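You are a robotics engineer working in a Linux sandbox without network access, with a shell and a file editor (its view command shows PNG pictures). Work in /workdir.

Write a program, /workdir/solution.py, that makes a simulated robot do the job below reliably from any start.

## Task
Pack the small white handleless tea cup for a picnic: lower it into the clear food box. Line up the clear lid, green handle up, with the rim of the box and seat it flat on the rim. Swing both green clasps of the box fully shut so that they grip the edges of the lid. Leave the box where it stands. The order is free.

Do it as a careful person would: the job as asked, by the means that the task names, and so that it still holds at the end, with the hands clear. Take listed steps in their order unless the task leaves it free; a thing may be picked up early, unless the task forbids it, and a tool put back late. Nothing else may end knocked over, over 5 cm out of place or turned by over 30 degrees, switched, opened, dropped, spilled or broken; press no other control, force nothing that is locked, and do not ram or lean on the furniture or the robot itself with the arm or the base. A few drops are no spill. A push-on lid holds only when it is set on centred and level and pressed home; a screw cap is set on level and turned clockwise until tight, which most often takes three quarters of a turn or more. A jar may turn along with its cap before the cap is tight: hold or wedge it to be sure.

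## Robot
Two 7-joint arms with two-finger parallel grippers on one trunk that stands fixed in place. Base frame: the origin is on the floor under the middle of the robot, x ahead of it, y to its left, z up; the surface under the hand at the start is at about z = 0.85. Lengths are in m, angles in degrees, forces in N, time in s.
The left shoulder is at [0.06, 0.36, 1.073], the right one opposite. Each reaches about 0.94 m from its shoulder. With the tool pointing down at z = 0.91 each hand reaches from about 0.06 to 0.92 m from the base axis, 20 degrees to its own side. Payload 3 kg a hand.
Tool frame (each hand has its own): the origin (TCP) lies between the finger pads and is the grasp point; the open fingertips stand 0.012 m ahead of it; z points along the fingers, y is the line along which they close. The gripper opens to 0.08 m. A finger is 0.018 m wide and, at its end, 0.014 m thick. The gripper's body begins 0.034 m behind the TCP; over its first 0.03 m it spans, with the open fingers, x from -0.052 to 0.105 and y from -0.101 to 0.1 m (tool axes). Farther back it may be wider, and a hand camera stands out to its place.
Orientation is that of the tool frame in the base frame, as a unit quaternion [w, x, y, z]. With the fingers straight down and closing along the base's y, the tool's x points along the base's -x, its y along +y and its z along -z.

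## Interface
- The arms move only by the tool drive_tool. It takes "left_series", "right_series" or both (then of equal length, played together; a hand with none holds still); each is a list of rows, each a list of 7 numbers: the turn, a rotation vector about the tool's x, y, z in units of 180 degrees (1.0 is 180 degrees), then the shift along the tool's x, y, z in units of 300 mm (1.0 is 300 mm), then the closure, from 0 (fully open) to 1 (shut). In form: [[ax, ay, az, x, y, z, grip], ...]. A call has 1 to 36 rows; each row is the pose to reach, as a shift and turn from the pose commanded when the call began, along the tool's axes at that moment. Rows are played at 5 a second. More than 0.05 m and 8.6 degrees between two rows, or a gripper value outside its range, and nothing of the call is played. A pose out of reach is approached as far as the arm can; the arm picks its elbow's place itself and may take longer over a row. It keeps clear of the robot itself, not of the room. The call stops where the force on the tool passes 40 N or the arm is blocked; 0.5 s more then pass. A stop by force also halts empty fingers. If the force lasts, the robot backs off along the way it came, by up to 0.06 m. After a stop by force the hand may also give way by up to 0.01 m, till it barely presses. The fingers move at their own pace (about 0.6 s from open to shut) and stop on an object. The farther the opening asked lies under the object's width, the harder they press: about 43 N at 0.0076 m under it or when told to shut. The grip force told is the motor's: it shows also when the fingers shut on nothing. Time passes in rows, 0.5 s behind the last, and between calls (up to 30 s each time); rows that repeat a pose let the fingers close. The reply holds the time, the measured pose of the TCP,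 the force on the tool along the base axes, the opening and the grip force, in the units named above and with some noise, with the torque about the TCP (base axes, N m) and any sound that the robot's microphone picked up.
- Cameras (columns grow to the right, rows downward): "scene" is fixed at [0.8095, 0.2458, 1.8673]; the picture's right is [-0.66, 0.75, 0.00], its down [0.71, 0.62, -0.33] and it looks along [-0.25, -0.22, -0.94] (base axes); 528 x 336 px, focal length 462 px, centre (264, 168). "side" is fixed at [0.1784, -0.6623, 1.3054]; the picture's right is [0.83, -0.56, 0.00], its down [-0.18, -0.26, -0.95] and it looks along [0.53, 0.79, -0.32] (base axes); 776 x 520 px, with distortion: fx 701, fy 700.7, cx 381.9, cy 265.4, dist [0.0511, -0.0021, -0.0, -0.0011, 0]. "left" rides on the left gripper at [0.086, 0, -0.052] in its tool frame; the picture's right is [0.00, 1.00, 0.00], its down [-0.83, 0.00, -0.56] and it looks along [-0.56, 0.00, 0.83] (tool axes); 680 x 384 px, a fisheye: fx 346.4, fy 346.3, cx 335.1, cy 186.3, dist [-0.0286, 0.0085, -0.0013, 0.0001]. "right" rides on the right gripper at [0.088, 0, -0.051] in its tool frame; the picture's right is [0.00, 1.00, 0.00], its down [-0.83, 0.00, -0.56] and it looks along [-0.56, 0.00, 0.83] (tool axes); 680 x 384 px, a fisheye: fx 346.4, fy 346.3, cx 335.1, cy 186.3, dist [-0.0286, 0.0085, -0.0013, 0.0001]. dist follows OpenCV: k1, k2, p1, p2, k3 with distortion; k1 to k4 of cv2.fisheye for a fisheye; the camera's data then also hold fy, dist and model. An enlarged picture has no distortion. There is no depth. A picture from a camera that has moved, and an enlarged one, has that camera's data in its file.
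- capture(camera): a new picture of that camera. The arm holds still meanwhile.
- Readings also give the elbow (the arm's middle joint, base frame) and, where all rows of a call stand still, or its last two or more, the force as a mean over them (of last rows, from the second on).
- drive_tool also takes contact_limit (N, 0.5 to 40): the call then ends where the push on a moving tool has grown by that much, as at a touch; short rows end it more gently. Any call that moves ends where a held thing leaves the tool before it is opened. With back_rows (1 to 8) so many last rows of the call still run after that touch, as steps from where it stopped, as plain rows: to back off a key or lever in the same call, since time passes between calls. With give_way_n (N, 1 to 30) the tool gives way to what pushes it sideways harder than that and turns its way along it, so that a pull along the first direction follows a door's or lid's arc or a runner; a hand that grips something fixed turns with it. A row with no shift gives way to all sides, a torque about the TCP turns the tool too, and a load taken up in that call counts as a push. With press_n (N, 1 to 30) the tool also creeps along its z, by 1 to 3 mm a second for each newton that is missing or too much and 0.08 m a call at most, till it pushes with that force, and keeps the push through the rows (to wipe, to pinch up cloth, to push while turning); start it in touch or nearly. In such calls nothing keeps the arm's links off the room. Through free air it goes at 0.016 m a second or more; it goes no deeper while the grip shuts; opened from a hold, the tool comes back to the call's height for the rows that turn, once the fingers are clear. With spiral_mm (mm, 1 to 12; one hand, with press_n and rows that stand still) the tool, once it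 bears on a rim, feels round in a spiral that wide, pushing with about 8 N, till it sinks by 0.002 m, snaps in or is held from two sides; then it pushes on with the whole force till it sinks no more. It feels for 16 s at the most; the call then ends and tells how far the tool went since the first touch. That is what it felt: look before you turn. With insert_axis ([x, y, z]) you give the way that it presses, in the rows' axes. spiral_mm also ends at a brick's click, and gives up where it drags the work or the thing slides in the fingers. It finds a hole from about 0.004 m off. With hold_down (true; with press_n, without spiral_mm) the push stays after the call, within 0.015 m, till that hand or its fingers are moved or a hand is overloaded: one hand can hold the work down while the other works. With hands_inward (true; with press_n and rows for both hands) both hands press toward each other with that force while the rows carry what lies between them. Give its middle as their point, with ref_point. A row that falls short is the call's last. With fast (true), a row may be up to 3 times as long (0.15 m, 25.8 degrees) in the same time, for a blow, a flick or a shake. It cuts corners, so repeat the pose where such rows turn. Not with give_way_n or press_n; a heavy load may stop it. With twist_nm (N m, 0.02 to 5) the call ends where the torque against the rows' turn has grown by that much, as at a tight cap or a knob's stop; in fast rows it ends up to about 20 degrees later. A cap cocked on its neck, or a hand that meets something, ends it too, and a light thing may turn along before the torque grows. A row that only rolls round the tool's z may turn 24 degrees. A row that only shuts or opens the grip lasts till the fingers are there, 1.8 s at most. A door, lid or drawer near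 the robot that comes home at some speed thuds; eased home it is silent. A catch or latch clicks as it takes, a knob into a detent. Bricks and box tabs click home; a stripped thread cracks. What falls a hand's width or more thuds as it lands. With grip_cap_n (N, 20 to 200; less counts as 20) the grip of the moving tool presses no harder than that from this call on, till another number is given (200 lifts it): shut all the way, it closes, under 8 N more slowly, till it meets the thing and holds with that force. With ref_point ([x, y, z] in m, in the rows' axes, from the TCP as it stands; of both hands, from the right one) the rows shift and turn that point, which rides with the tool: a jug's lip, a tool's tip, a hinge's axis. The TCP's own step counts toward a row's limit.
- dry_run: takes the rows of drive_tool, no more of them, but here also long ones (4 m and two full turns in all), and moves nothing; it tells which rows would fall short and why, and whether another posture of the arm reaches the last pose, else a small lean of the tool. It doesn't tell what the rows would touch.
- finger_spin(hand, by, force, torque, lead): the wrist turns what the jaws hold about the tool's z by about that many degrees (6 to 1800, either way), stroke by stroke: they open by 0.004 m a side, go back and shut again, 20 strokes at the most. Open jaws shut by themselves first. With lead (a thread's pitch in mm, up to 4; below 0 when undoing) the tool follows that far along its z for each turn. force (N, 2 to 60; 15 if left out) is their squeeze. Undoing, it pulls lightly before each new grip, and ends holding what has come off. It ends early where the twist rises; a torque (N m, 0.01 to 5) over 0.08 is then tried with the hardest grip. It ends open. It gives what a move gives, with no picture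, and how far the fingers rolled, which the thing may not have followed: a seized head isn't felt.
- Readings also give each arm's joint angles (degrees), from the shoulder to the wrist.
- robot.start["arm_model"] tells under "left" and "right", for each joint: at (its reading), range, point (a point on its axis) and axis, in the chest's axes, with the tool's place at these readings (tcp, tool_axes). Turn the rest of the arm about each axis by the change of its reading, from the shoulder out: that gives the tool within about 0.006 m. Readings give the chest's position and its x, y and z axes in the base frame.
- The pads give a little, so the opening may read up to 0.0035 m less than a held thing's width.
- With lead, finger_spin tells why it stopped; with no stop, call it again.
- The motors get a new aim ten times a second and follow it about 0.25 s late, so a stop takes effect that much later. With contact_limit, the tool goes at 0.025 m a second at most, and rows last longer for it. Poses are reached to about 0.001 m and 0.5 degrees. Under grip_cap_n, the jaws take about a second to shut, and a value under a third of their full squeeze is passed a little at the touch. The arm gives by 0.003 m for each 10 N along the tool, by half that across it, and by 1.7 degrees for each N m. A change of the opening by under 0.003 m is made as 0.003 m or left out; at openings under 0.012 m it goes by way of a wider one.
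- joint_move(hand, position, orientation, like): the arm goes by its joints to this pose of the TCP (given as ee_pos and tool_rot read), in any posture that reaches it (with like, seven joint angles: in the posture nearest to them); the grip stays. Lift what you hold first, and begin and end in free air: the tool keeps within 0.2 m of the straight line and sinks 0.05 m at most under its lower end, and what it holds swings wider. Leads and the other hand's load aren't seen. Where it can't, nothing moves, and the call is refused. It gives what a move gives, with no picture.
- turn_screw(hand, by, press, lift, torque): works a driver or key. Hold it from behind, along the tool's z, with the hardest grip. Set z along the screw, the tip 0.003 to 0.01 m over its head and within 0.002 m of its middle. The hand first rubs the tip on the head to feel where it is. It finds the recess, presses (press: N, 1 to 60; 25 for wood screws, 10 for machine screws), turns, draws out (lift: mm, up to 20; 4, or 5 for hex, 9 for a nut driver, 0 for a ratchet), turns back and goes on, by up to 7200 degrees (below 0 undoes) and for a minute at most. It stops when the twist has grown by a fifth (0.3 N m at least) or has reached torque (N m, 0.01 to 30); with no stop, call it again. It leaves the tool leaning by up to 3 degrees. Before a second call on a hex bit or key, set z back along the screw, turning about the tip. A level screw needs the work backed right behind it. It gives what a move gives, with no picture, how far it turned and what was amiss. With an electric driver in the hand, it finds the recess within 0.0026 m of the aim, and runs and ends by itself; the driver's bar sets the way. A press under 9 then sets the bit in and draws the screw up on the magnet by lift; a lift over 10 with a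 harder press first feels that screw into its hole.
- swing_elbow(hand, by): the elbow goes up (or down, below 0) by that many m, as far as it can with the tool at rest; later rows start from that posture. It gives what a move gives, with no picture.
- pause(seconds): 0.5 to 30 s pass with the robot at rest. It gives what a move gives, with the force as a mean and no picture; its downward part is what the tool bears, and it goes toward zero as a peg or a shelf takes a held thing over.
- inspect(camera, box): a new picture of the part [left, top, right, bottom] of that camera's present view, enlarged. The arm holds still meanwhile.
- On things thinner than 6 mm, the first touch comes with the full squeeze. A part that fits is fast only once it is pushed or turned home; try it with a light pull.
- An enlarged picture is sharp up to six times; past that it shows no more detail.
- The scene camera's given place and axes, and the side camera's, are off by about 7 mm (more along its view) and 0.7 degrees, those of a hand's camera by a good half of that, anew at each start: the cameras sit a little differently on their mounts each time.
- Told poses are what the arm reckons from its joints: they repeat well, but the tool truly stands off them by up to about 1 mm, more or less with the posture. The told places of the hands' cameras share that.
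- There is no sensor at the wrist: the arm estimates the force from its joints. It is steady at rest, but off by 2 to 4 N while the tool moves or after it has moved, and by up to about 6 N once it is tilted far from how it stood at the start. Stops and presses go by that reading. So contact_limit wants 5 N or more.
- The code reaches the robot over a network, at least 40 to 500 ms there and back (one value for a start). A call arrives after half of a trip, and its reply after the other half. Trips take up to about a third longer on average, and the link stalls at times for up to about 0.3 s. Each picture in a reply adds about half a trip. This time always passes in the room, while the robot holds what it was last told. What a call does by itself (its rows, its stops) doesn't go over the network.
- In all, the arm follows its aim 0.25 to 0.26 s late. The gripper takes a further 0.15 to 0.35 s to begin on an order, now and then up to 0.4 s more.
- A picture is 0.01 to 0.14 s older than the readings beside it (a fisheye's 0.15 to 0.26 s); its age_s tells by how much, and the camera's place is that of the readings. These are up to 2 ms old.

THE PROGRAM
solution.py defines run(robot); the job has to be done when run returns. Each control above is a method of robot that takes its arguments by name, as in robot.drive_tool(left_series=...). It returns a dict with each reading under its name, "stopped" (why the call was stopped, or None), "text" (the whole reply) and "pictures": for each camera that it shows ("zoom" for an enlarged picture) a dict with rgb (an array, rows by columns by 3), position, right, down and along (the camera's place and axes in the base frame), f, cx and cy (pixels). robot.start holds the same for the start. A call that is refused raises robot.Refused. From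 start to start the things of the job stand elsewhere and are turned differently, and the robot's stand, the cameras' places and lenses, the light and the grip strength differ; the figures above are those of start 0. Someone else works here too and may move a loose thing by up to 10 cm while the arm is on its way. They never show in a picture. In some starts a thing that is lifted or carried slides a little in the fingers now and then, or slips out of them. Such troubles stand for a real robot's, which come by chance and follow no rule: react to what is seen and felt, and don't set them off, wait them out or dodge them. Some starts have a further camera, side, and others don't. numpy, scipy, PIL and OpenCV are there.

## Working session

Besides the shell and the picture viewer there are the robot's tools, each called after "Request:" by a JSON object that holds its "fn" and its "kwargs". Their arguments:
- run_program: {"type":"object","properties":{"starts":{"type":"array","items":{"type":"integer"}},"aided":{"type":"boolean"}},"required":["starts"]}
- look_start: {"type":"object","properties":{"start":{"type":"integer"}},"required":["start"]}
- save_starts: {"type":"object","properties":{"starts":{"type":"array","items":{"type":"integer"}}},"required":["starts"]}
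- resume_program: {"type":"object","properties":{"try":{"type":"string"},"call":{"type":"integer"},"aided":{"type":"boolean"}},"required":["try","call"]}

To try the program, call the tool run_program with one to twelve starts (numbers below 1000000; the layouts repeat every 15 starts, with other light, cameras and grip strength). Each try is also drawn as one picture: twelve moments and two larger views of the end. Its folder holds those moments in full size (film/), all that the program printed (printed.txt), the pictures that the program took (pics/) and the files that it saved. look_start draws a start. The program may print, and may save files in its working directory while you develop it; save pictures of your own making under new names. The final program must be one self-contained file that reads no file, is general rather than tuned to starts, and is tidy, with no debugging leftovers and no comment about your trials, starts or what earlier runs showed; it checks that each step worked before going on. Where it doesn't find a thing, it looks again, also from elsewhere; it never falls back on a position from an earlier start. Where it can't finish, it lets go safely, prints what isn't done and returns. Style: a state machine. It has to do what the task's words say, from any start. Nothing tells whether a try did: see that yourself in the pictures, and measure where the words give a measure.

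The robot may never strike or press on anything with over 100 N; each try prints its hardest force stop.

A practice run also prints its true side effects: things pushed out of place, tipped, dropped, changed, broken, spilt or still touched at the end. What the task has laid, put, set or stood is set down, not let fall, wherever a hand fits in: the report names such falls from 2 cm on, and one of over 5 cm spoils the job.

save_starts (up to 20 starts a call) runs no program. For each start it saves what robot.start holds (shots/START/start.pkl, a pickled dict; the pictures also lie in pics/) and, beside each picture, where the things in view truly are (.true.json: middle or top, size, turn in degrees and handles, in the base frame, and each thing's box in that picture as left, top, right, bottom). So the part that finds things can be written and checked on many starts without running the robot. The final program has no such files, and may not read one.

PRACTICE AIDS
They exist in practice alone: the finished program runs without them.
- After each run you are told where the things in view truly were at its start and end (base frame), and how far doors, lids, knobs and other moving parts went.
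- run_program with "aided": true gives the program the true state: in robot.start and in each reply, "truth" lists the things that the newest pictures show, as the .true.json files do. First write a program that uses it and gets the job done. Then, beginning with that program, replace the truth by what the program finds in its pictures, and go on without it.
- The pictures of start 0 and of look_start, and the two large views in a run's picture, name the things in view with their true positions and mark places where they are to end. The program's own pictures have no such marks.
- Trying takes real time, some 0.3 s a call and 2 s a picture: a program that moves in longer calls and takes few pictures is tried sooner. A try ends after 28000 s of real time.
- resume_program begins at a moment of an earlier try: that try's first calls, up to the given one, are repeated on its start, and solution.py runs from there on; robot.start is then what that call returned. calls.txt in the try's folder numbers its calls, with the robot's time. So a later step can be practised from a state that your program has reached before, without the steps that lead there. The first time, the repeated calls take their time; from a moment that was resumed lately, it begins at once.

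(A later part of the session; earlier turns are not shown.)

Request:
{"fn": "run_program", "kwargs": {"starts": [20010,20011,20012,20013,20014,20015,20016,20017,20018,20019,20020,20021], "aided": false}}

```text
start 20010: the program ran to its end; ended at 233 s after 132 calls; force stops 0; side effects: none; picture: runs/039_start20010/film.png
truly, at the start (base frame, m): small tea cup middle [0.676, 0.275, 0.885], turned 34.0 degrees; clear food box middle [0.642, 0.108, 0.891], turned 165.0 degrees; clear box lid middle [0.685, -0.167, 0.869], turned -177.0 degrees; clear box top [0.642, 0.108, 0.933], turned 165.0 degrees; green box clasp middle [0.615, 0.009, 0.913], turned to 100.0 degrees (shut 0.0, open 150.0); green box clasp middle [0.669, 0.207, 0.913], turned to 100.0 degrees (shut 0.0, open 150.0)
truly, at the end (base frame, m): small tea cup middle [0.642, 0.106, 0.889], turned -27.0 degrees; clear food box middle [0.642, 0.107, 0.891], turned 165.0 degrees; clear box lid middle [0.642, 0.107, 0.947], turned 165.0 degrees; clear box top [0.642, 0.107, 0.933], turned 165.0 degrees; green box clasp middle [0.619, 0.024, 0.932], turned to 0.1 degrees (shut 0.0, open 150.0); green box clasp middle [0.665, 0.191, 0.932], turned to 0.0 degrees (shut 0.0, open 150.0)
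truly, parts that move: green box clasp turns from 0 (shut) to 150 (open) degrees: 100 at the start, 0.1 to 100 on the way, 0.1 at the end; green box clasp turns from 0 (shut) to 150 (open) degrees: 100 at the start, 0 to 100.1 on the way, 0 at the end; top drawer unit drawer slides from 0 (shut) to 663 (open) mm: 0 at the start, 0 to 0 on the way, 0 at the end; kettle switch turns from 0 (shut) to 14 (open) degrees: 0 at the start, 0 to 0 on the way, 0 at the end; second drawer unit drawer slides from 0 (shut) to 663 (open) mm: 0 at the start, 0 to 0 on the way, 0 at the end; green box clasp turns from 0 (shut) to 150 (open) degrees: 100 at the start, 100 to 100.1 on the way, 100.1 at the end; green box clasp turns from 0 (shut) to 150 (open) degrees: 100.1 at the start, 100.1 to 100.1 on the way, 100.1 at the end; green box clasp turns from 0 (shut) to 150 (open) degrees: 56.2 at the start, 0.1 to 56.2 on the way, 0.1 at the end
The cup is packed, the lid is seated and both clasps are shut.

start 20011: the program ran to its end; ended at 228 s after 131 calls; force stops 0; side effects: none; picture: runs/039_start20011/film.png
truly, at the start (base frame, m): small tea cup middle [0.574, 0.367, 0.885], turned -90.0 degrees; clear food box middle [0.561, 0.079, 0.891], turned 179.0 degrees; clear box lid middle [0.572, -0.207, 0.869], turned -11.0 degrees; clear box top [0.561, 0.079, 0.933], turned 179.0 degrees; green box clasp middle [0.559, -0.024, 0.913], turned to 100.0 degrees (shut 0.0, open 150.0); green box clasp middle [0.563, 0.182, 0.913], turned to 100.0 degrees (shut 0.0, open 150.0)
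truly, at the end (base frame, m): small tea cup middle [0.562, 0.078, 0.889], turned -92.0 degrees; clear food box middle [0.561, 0.079, 0.891], turned 179.0 degrees; clear box lid middle [0.561, 0.078, 0.947], turned -1.0 degrees; clear box top [0.561, 0.079, 0.933], turned 179.0 degrees; green box clasp middle [0.559, -0.008, 0.932], turned to -0.0 degrees (shut 0.0, open 150.0); green box clasp middle [0.564, 0.165, 0.932], turned to 0.0 degrees (shut 0.0, open 150.0)
truly, parts that move: green box clasp turns from 0 (shut) to 150 (open) degrees: 100 at the start, -0 to 100 on the way, -0 at the end; green box clasp turns from 0 (shut) to 150 (open) degrees: 100 at the start, 100 to 100.1 on the way, 100.1 at the end; right pot cupboard door turns from 0 (shut) to 108 (open) degrees: 0 at the start, 0 to 0 on the way, 0 at the end; top drawer unit drawer slides from 0 (shut) to 663 (open) mm: 0 at the start, 0 to 0 on the way, 0 at the end; second drawer unit drawer slides from 0 (shut) to 663 (open) mm: 0 at the start, 0 to 0 on the way, 0 at the end; green box clasp turns from 0 (shut) to 150 (open) degrees: 100 at the start, 100 to 100.1 on the way, 100.1 at the end; green box clasp turns from 0 (shut) to 150 (open) degrees: 100.1 at the start, 100.1 to 100.1 on the way, 100.1 at the end; green box clasp turns from 0 (shut) to 150 (open) degrees: 56.3 at the start, 0.1 to 56.3 on the way, 0.1 at the end
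The cup is packed, the lid is seated and both clasps are shut.

start 20012: the program ran to its end; ended at 253 s after 135 calls; force stops 0; side effects: none; picture: runs/039_start20012/film.png
truly, at the start (base frame, m): small tea cup middle [0.58, 0.189, 0.885], turned 139.0 degrees; clear food box middle [0.603, 0.021, 0.891], turned -163.0 degrees; clear box lid middle [0.669, -0.186, 0.869], turned -171.0 degrees; clear box top [0.603, 0.021, 0.933], turned -163.0 degrees; green box clasp middle [0.633, -0.077, 0.913], turned to 100.0 degrees (shut 0.0, open 150.0); green box clasp middle [0.573, 0.119, 0.913], turned to 100.0 degrees (shut 0.0, open 150.0)
truly, at the end (base frame, m): small tea cup middle [0.603, 0.017, 0.889], turned -41.0 degrees; clear food box middle [0.604, 0.02, 0.891], turned -163.0 degrees; clear box lid middle [0.603, 0.019, 0.947], turned -163.0 degrees; clear box top [0.604, 0.02, 0.933], turned -163.0 degrees; green box clasp middle [0.629, -0.063, 0.932], turned to 0.0 degrees (shut 0.0, open 150.0); green box clasp middle [0.579, 0.102, 0.932], turned to -0.0 degrees (shut 0.0, open 150.0)
truly, parts that move: green box clasp turns from 0 (shut) to 150 (open) degrees: 100 at the start, 100 to 100 on the way, 100 at the end; green box clasp turns from 0 (shut) to 150 (open) degrees: 100 at the start, 100 to 100 on the way, 100 at the end; top drawer unit drawer slides from 0 (shut) to 663 (open) mm: 0 at the start, 0 to 0 on the way, 0 at the end; kettle switch turns from 0 (shut) to 14 (open) degrees: 0 at the start, 0 to 0 on the way, 0 at the end; green box clasp turns from 0 (shut) to 150 (open) degrees: 100 at the start, 100 to 100 on the way, 100 at the end; second drawer unit drawer slides from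 0 (shut) to 663 (open) mm: 0 at the start, 0 to 0 on the way, 0 at the end; green box clasp turns from 0 (shut) to 150 (open) degrees: 100 at the start, 100 to 100.1 on the way, 100.1 at the end; green box clasp turns from 0 (shut) to 150 (open) degrees: 100 at the start, 55.8 to 100.1 on the way, 55.8 at the end
pick cup: the cup is not where it was
The cup is packed, the lid is seated and both clasps are shut.

start 20013: the program ran to its end; ended at 257 s after 162 calls; force stops 0; side effects: none; picture: runs/039_start20013/film.png
truly, at the start (base frame, m): small tea cup middle [0.591, 0.328, 0.885], turned 176.0 degrees; clear food box middle [0.621, 0.183, 0.891], turned 161.0 degrees; clear box lid middle [0.616, -0.102, 0.869], turned -106.0 degrees; clear box top [0.621, 0.183, 0.933], turned 161.0 degrees; green box clasp middle [0.587, 0.086, 0.913], turned to 100.0 degrees (shut 0.0, open 150.0); green box clasp middle [0.655, 0.28, 0.913], turned to 100.0 degrees (shut 0.0, open 150.0)
truly, at the end (base frame, m): small tea cup middle [0.623, 0.185, 0.889], turned -174.0 degrees; clear food box middle [0.621, 0.184, 0.891], turned 161.0 degrees; clear box lid middle [0.622, 0.183, 0.947], turned 161.0 degrees; clear box top [0.621, 0.184, 0.933], turned 161.0 degrees; green box clasp middle [0.593, 0.102, 0.932], turned to -0.0 degrees (shut 0.0, open 150.0); green box clasp middle [0.649, 0.266, 0.932], turned to 0.0 degrees (shut 0.0, open 150.0)
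truly, parts that move: green box clasp turns from 0 (shut) to 150 (open) degrees: 100 at the start, 100 to 100.1 on the way, 100.1 at the end; green box clasp turns from 0 (shut) to 150 (open) degrees: 100 at the start, 100 to 100.1 on the way, 100.1 at the end; top drawer unit drawer slides from 0 (shut) to 663 (open) mm: 0 at the start, 0 to 0 on the way, 0 at the end; right pot cupboard door turns from 0 (shut) to 108 (open) degrees: 0 at the start, 0 to 0 on the way, 0 at the end; second drawer unit drawer slides from 0 (shut) to 663 (open) mm: 0 at the start, 0 to 0 on the way, 0 at the end; green box clasp turns from 0 (shut) to 150 (open) degrees: 100.1 at the start, 100.1 to 100.1 on the way, 100.1 at the end; green box clasp turns from 0 (shut) to 150 (open) degrees: 100.1 at the start, 100.1 to 100.1 on the way, 100.1 at the end; green box clasp turns from 0 (shut) to 150 (open) degrees: 100.1 at the start, 100.1 to 100.1 on the way, 100.1 at the end
The cup is packed, the lid is seated and both clasps are shut.

start 20014: the program ran to its end; ended at 231 s after 133 calls; force stops 0; side effects: none; picture: runs/039_start20014/film.png
truly, at the start (base frame, m): small tea cup middle [0.635, 0.311, 0.885], turned 112.0 degrees; clear food box middle [0.632, 0.18, 0.891], turned 87.0 degrees; clear box lid middle [0.563, -0.075, 0.869], turned 140.0 degrees; clear box top [0.632, 0.18, 0.933], turned 87.0 degrees; green box clasp middle [0.529, 0.185, 0.913], turned to 100.0 degrees (shut 0.0, open 150.0); green box clasp middle [0.735, 0.175, 0.913], turned to 100.0 degrees (shut 0.0, open 150.0); lunch plate middle [0.85, -0.02, 0.862], turned -90.0 degrees; mug middle [0.81, 0.18, 0.897], turned 110.0 degrees
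truly, at the end (base frame, m): small tea cup middle [0.628, 0.18, 0.889], turned -12.0 degrees; clear food box middle [0.63, 0.18, 0.891], turned 87.0 degrees; clear box lid middle [0.63, 0.18, 0.947], turned -93.0 degrees; clear box top [0.63, 0.18, 0.933], turned 87.0 degrees; green box clasp middle [0.544, 0.185, 0.932], turned to -0.0 degrees (shut 0.0, open 150.0); green box clasp middle [0.716, 0.176, 0.932], turned to 0.0 degrees (shut 0.0, open 150.0)
truly, parts that move: green box clasp turns from 0 (shut) to 150 (open) degrees: 100 at the start, 100 to 100 on the way, 100 at the end; green box clasp turns from 0 (shut) to 150 (open) degrees: 100 at the start, 100 to 100 on the way, 100 at the end; top drawer unit drawer slides from 0 (shut) to 663 (open) mm: 0 at the start, 0 to 0 on the way, 0 at the end; kettle switch turns from 0 (shut) to 14 (open) degrees: 0 at the start, 0 to 0 on the way, 0 at the end; second drawer unit drawer slides from 0 (shut) to 663 (open) mm: 0 at the start, 0 to 0 on the way, 0 at the end; green box clasp turns from 0 (shut) to 150 (open) degrees: 100.1 at the start, 100.1 to 100.1 on the way, 100.1 at the end; green box clasp turns from 0 (shut) to 150 (open) degrees: 60 at the start, 60 to 60 on the way, 60 at the end; green box clasp turns from 0 (shut) to 150 (open) degrees: 15.6 at the start, 0.1 to 15.6 on the way, 0.1 at the end
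The cup is packed, the lid is seated and both clasps are shut.

start 20015: the program ran to its end; ended at 242 s after 143 calls; force stops 0; side effects: none; picture: runs/039_start20015/film.png
truly, at the start (base frame, m): small tea cup middle [0.73, 0.152, 0.885], turned -30.0 degrees; clear food box middle [0.616, -0.002, 0.891], turned 179.0 degrees; clear box lid middle [0.59, -0.241, 0.869], turned 38.0 degrees; clear box top [0.616, -0.002, 0.933], turned 179.0 degrees; green box clasp middle [0.614, -0.105, 0.913], turned to 100.0 degrees (shut 0.0, open 150.0); green box clasp middle [0.618, 0.101, 0.913], turned to 100.0 degrees (shut 0.0, open 150.0); mug middle [0.86, 0.13, 0.897], turned 110.0 degrees; plastic board middle [0.87, 0.38, 0.855], turned -88.0 degrees
truly, at the end (base frame, m): small tea cup middle [0.617, 0.002, 0.889], turned 118.0 degrees; clear food box middle [0.616, 0.0, 0.891], turned 179.0 degrees; clear box lid middle [0.616, 0.0, 0.947], turned -1.0 degrees; clear box top [0.616, 0.0, 0.933], turned 179.0 degrees; green box clasp middle [0.614, -0.087, 0.932], turned to 0.1 degrees (shut 0.0, open 150.0); green box clasp middle [0.618, 0.086, 0.932], turned to 0.0 degrees (shut 0.0, open 150.0)
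truly, parts that move: green box clasp turns from 0 (shut) to 150 (open) degrees: 100 at the start, 100 to 100 on the way, 100 at the end; green box clasp turns from 0 (shut) to 150 (open) degrees: 100 at the start, 100 to 100.1 on the way, 100.1 at the end; top drawer unit drawer slides from 0 (shut) to 663 (open) mm: 0 at the start, 0 to 0 on the way, 0 at the end; second drawer unit drawer slides from 0 (shut) to 663 (open) mm: 0 at the start, 0 to 0 on the way, 0 at the end; green box clasp turns from 0 (shut) to 150 (open) degrees: 100 at the start, 100 to 100.1 on the way, 100.1 at the end; green box clasp turns from 0 (shut) to 150 (open) degrees: 100.1 at the start, 100.1 to 100.1 on the way, 100.1 at the end; green box clasp turns from 0 (shut) to 150 (open) degrees: 56.7 at the start, 56.7 to 56.7 on the way, 56.7 at the end; green box clasp turns from 0 (shut) to 150 (open) degrees: 100.1 at the start, 100.1 to 100.1 on the way, 100.1 at the end
pick lid: the lid is not where it was
The cup is packed, the lid is seated and both clasps are shut.

start 20016: the program ran to its end; ended at 218 s after 136 calls; force stops 0; side effects: none; picture: runs/039_start20016/film.png
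truly, at the start (base frame, m): small tea cup middle [0.531, 0.29, 0.885], turned -38.0 degrees; clear food box middle [0.616, 0.077, 0.891], turned -140.0 degrees; clear box lid middle [0.526, -0.147, 0.869], turned -3.0 degrees; clear box top [0.616, 0.077, 0.933], turned -140.0 degrees; green box clasp middle [0.682, -0.002, 0.913], turned to 100.0 degrees (shut 0.0, open 150.0); green box clasp middle [0.55, 0.155, 0.913], turned to 100.0 degrees (shut 0.0, open 150.0); lunch plate middle [0.85, -0.02, 0.862], turned -90.0 degrees
truly, at the end (base frame, m): small tea cup middle [0.612, 0.077, 0.889], turned -178.0 degrees; clear food box middle [0.614, 0.078, 0.891], turned -140.0 degrees; clear box lid middle [0.613, 0.078, 0.947], turned 40.0 degrees; clear box top [0.614, 0.078, 0.933], turned -140.0 degrees; green box clasp middle [0.669, 0.012, 0.932], turned to 0.0 degrees (shut 0.0, open 150.0); green box clasp middle [0.558, 0.144, 0.932], turned to -0.0 degrees (shut 0.0, open 150.0)
truly, parts that move: green box clasp turns from 0 (shut) to 150 (open) degrees: 100 at the start, 100 to 100.1 on the way, 100.1 at the end; green box clasp turns from 0 (shut) to 150 (open) degrees: 100 at the start, 100 to 100.1 on the way, 100.1 at the end; top drawer unit drawer slides from 0 (shut) to 663 (open) mm: 0 at the start, 0 to 0 on the way, 0 at the end; right pot cupboard door turns from 0 (shut) to 108 (open) degrees: 0 at the start, 0 to 0 on the way, 0 at the end; second drawer unit drawer slides from 0 (shut) to 663 (open) mm: 0 at the start, 0 to 0 on the way, 0 at the end; green box clasp turns from 0 (shut) to 150 (open) degrees: 60.1 at the start, 0.1 to 60.1 on the way, 0.1 at the end; green box clasp turns from 0 (shut) to 150 (open) degrees: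 100.1 at the start, 100.1 to 100.1 on the way, 100.1 at the end; green box clasp turns from 0 (shut) to 150 (open) degrees: 100.1 at the start, 100.1 to 100.1 on the way, 100.1 at the end
pick lid: the lid is not where it was
The cup is packed, the lid is seated and both clasps are shut.

start 20017: the program ran to its end; ended at 184 s after 127 calls; force stops 0; side effects: none; picture: runs/039_start20017/film.png
truly, at the start (base frame, m): small tea cup middle [0.581, 0.355, 0.885], turned 96.0 degrees; clear food box middle [0.648, 0.207, 0.891], turned 97.0 degrees; clear box lid middle [0.636, -0.186, 0.869], turned -19.0 degrees; clear box top [0.648, 0.207, 0.933], turned 97.0 degrees; green box clasp middle [0.546, 0.194, 0.913], turned to 100.0 degrees (shut 0.0, open 150.0); green box clasp middle [0.75, 0.219, 0.913], turned to 100.0 degrees (shut 0.0, open 150.0)
truly, at the end (base frame, m): small tea cup middle [0.649, 0.206, 0.889], turned 73.0 degrees; clear food box middle [0.648, 0.207, 0.891], turned 97.0 degrees; clear box lid middle [0.648, 0.206, 0.947], turned 97.0 degrees; clear box top [0.648, 0.207, 0.933], turned 97.0 degrees; green box clasp middle [0.562, 0.196, 0.932], turned to 0.1 degrees (shut 0.0, open 150.0); green box clasp middle [0.733, 0.217, 0.932], turned to -0.0 degrees (shut 0.0, open 150.0)
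truly, parts that move: green box clasp turns from 0 (shut) to 150 (open) degrees: 100 at the start, 0.1 to 100 on the way, 0.1 at the end; green box clasp turns from 0 (shut) to 150 (open) degrees: 100 at the start, -0 to 100 on the way, -0 at the end; top drawer unit drawer slides from 0 (shut) to 663 (open) mm: 0 at the start, 0 to 0 on the way, 0 at the end; right pot cupboard door turns from 0 (shut) to 108 (open) degrees: 0 at the start, 0 to 0 on the way, 0 at the end; second drawer unit drawer slides from 0 (shut) to 663 (open) mm: 0 at the start, 0 to 0 on the way, 0 at the end; green box clasp turns from 0 (shut) to 150 (open) degrees: 100.1 at the start, 100.1 to 100.1 on the way, 100.1 at the end; green box clasp turns from 0 (shut) to 150 (open) degrees: 64.2 at the start, 64.2 to 64.2 on the way, 64.2 at the end; green box clasp turns from 0 (shut) to 150 (open) degrees: 100.1 at the start, 100.1 to 100.1 on the way, 100.1 at the end
The cup is packed, the lid is seated and both clasps are shut.

start 20018: the program ran to its end; ended at 235 s after 131 calls; force stops 0; side effects: none; picture: runs/039_start20018/film.png
truly, at the start (base frame, m): small tea cup middle [0.591, 0.225, 0.885], turned 143.0 degrees; clear food box middle [0.555, 0.062, 0.891], turned -110.0 degrees; clear box lid middle [0.618, -0.209, 0.869], turned -136.0 degrees; clear box top [0.555, 0.062, 0.933], turned -110.0 degrees; green box clasp middle [0.652, 0.027, 0.913], turned to 100.0 degrees (shut 0.0, open 150.0); green box clasp middle [0.459, 0.097, 0.913], turned to 100.0 degrees (shut 0.0, open 150.0); plastic board middle [0.82, 0.38, 0.855], turned -88.0 degrees; mug middle [0.81, 0.13, 0.897], turned 110.0 degrees; lunch plate middle [0.85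, -0.07, 0.862], turned -90.0 degrees
truly, at the end (base frame, m): small tea cup middle [0.552, 0.061, 0.889], turned 32.0 degrees; clear food box middle [0.553, 0.063, 0.891], turned -110.0 degrees; clear box lid middle [0.553, 0.063, 0.947], turned -110.0 degrees; clear box top [0.553, 0.063, 0.933], turned -110.0 degrees; green box clasp middle [0.634, 0.033, 0.932], turned to -0.0 degrees (shut 0.0, open 150.0); green box clasp middle [0.472, 0.093, 0.932], turned to 0.1 degrees (shut 0.0, open 150.0)
truly, parts that move: green box clasp turns from 0 (shut) to 150 (open) degrees: 100 at the start, 100 to 100 on the way, 100 at the end; green box clasp turns from 0 (shut) to 150 (open) degrees: 100 at the start, 100 to 100 on the way, 100 at the end; top drawer unit drawer slides from 0 (shut) to 663 (open) mm: 0 at the start, 0 to 0 on the way, 0 at the end; second drawer unit drawer slides from 0 (shut) to 663 (open) mm: 0 at the start, 0 to 0 on the way, 0 at the end; green box clasp turns from 0 (shut) to 150 (open) degrees: 68.4 at the start, -0 to 68.4 on the way, -0 at the end; green box clasp turns from 0 (shut) to 150 (open) degrees: 100.1 at the start, 100.1 to 100.1 on the way, 100.1 at the end; green box clasp turns from 0 (shut) to 150 (open) degrees: 100.1 at the start, 100.1 to 100.1 on the way, 100.1 at the end; green box clasp turns from 0 (shut) to 150 (open) degrees: -0 at the start, -0 to -0 on the way, -0 at the end
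The cup is packed, the lid is seated and both clasps are shut.

start 20019: the program ran to its end; ended at 254 s after 130 calls; force stops 0; side effects: none; picture: runs/039_start20019/film.png
truly, at the start (base frame, m): small tea cup middle [0.57, 0.176, 0.885], turned 121.0 degrees; clear food box middle [0.694, 0.009, 0.891], turned -3.0 degrees; clear box lid middle [0.677, -0.22, 0.869], turned 74.0 degrees; clear box top [0.694, 0.009, 0.933], turned -3.0 degrees; green box clasp middle [0.7, 0.111, 0.913], turned to 100.0 degrees (shut 0.0, open 150.0); green box clasp middle [0.688, -0.094, 0.913], turned to 100.0 degrees (shut 0.0, open 150.0); mug middle [0.86, 0.18, 0.897], turned 110.0 degrees; lunch plate middle [0.9, -0.02, 0.862], turned -90.0 degrees; plastic board middle [0.87, 0.43, 0.855], turned -88.0 degrees
truly, at the end (base frame, m): small tea cup middle [0.696, 0.009, 0.889], turned 118.0 degrees; clear food box middle [0.694, 0.008, 0.891], turned -3.0 degrees; clear box lid middle [0.695, 0.008, 0.947], turned -3.0 degrees; clear box top [0.694, 0.008, 0.933], turned -3.0 degrees; green box clasp middle [0.699, 0.094, 0.932], turned to 0.0 degrees (shut 0.0, open 150.0); green box clasp middle [0.69, -0.078, 0.932], turned to 0.1 degrees (shut 0.0, open 150.0)
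truly, parts that move: green box clasp turns from 0 (shut) to 150 (open) degrees: 100 at the start, 100 to 100.1 on the way, 100.1 at the end; green box clasp turns from 0 (shut) to 150 (open) degrees: 100 at the start, 100 to 100.1 on the way, 100.1 at the end; top drawer unit drawer slides from 0 (shut) to 663 (open) mm: 0 at the start, 0 to 0 on the way, 0 at the end; second drawer unit drawer slides from 0 (shut) to 663 (open) mm: 0 at the start, 0 to 0 on the way, 0 at the end; green box clasp turns from 0 (shut) to 150 (open) degrees: 60.2 at the start, 60.2 to 60.2 on the way, 60.2 at the end; green box clasp turns from 0 (shut) to 150 (open) degrees: 100.1 at the start, 100.1 to 100.1 on the way, 100.1 at the end; green box clasp turns from 0 (shut) to 150 (open) degrees: 14.9 at the start, 0.1 to 14.9 on the way, 0.1 at the end; green box clasp turns from 0 (shut) to 150 (open) degrees: 0 at the start, 0 to 0 on the way, 0 at the end
The cup is packed, the lid is seated and both clasps are shut.

start 20020: the program ran to its end; ended at 224 s after 127 calls; force stops 0; side effects: none; picture: runs/039_start20020/film.png
truly, at the start (base frame, m): small tea cup middle [0.51, 0.259, 0.885], turned 66.0 degrees; clear food box middle [0.561, -0.029, 0.891], turned -179.0 degrees; clear box lid middle [0.635, -0.249, 0.869], turned -52.0 degrees; clear box top [0.561, -0.029, 0.933], turned -179.0 degrees; green box clasp middle [0.564, -0.132, 0.913], turned to 100.0 degrees (shut 0.0, open 150.0); green box clasp middle [0.558, 0.074, 0.913], turned to 100.0 degrees (shut 0.0, open 150.0); mug middle [0.81, 0.18, 0.897], turned 110.0 degrees
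truly, at the end (base frame, m): small tea cup middle [0.562, -0.03, 0.889], turned 67.0 degrees; clear food box middle [0.561, -0.03, 0.891], turned -178.0 degrees; clear box lid middle [0.562, -0.03, 0.947], turned 1.0 degrees; clear box top [0.561, -0.03, 0.933], turned -178.0 degrees; green box clasp middle [0.564, -0.116, 0.932], turned to -0.0 degrees (shut 0.0, open 150.0); green box clasp middle [0.559, 0.056, 0.932], turned to 0.1 degrees (shut 0.0, open 150.0)
truly, parts that move: green box clasp turns from 0 (shut) to 150 (open) degrees: 100 at the start, 100 to 100 on the way, 100 at the end; green box clasp turns from 0 (shut) to 150 (open) degrees: 100 at the start, 0.1 to 100 on the way, 0.1 at the end; top drawer unit drawer slides from 0 (shut) to 663 (open) mm: 0 at the start, 0 to 0 on the way, 0 at the end; right pot cupboard door turns from 0 (shut) to 108 (open) degrees: 0 at the start, 0 to 0 on the way, 0 at the end; second drawer unit drawer slides from 0 (shut) to 663 (open) mm: 0 at the start, 0 to 0 on the way, 0 at the end; green box clasp turns from 0 (shut) to 150 (open) degrees: 100 at the start, 100 to 100 on the way, 100 at the end; green box clasp turns from 0 (shut) to 150 (open) degrees: 56.9 at the start, 56.9 to 56.9 on the way, 56.9 at the end; green box clasp turns from 0 (shut) to 150 (open) degrees: 100.1 at the start, 100.1 to 100.1 on the way, 100.1 at the end
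The cup is packed, the lid is seated and both clasps are shut.

start 20021: the program ran to its end; ended at 219 s after 133 calls; force stops 0; side effects: none; picture: runs/039_start20021/film.png
truly, at the start (base frame, m): small tea cup middle [0.759, 0.262, 0.885], turned 114.0 degrees; clear food box middle [0.663, 0.109, 0.891], turned 130.0 degrees; clear box lid middle [0.751, -0.249, 0.869], turned 37.0 degrees; clear box top [0.663, 0.109, 0.933], turned 130.0 degrees; green box clasp middle [0.585, 0.042, 0.913], turned to 100.0 degrees (shut 0.0, open 150.0); green box clasp middle [0.741, 0.175, 0.913], turned to 100.0 degrees (shut 0.0, open 150.0)
truly, at the end (base frame, m): small tea cup middle [0.666, 0.108, 0.889], turned -160.0 degrees; clear food box middle [0.664, 0.109, 0.891], turned 131.0 degrees; clear box lid middle [0.664, 0.11, 0.947], turned -49.0 degrees; clear box top [0.664, 0.109, 0.933], turned 131.0 degrees; green box clasp middle [0.599, 0.053, 0.932], turned to 0.1 degrees (shut 0.0, open 150.0); green box clasp middle [0.729, 0.166, 0.932], turned to -0.0 degrees (shut 0.0, open 150.0)
truly, parts that move: green box clasp turns from 0 (shut) to 150 (open) degrees: 100 at the start, 100 to 100.1 on the way, 100.1 at the end; green box clasp turns from 0 (shut) to 150 (open) degrees: 100 at the start, 100 to 100.1 on the way, 100.1 at the end; top drawer unit drawer slides from 0 (shut) to 663 (open) mm: 0 at the start, 0 to 0 on the way, 0 at the end; kettle switch turns from 0 (shut) to 14 (open) degrees: 0 at the start, 0 to 0 on the way, 0 at the end; second drawer unit drawer slides from 0 (shut) to 663 (open) mm: 0 at the start, 0 to 0 on the way, 0 at the end; green box clasp turns from 0 (shut) to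 150 (open) degrees: 100.1 at the start, 100.1 to 100.1 on the way, 100.1 at the end; green box clasp turns from 0 (shut) to 150 (open) degrees: 57.3 at the start, -0 to 57.3 on the way, -0 at the end; green box clasp turns from 0 (shut) to 150 (open) degrees: 100.1 at the start, 100.1 to 100.1 on the way, 100.1 at the end
The cup is packed, the lid is seated and both clasps are shut.
```

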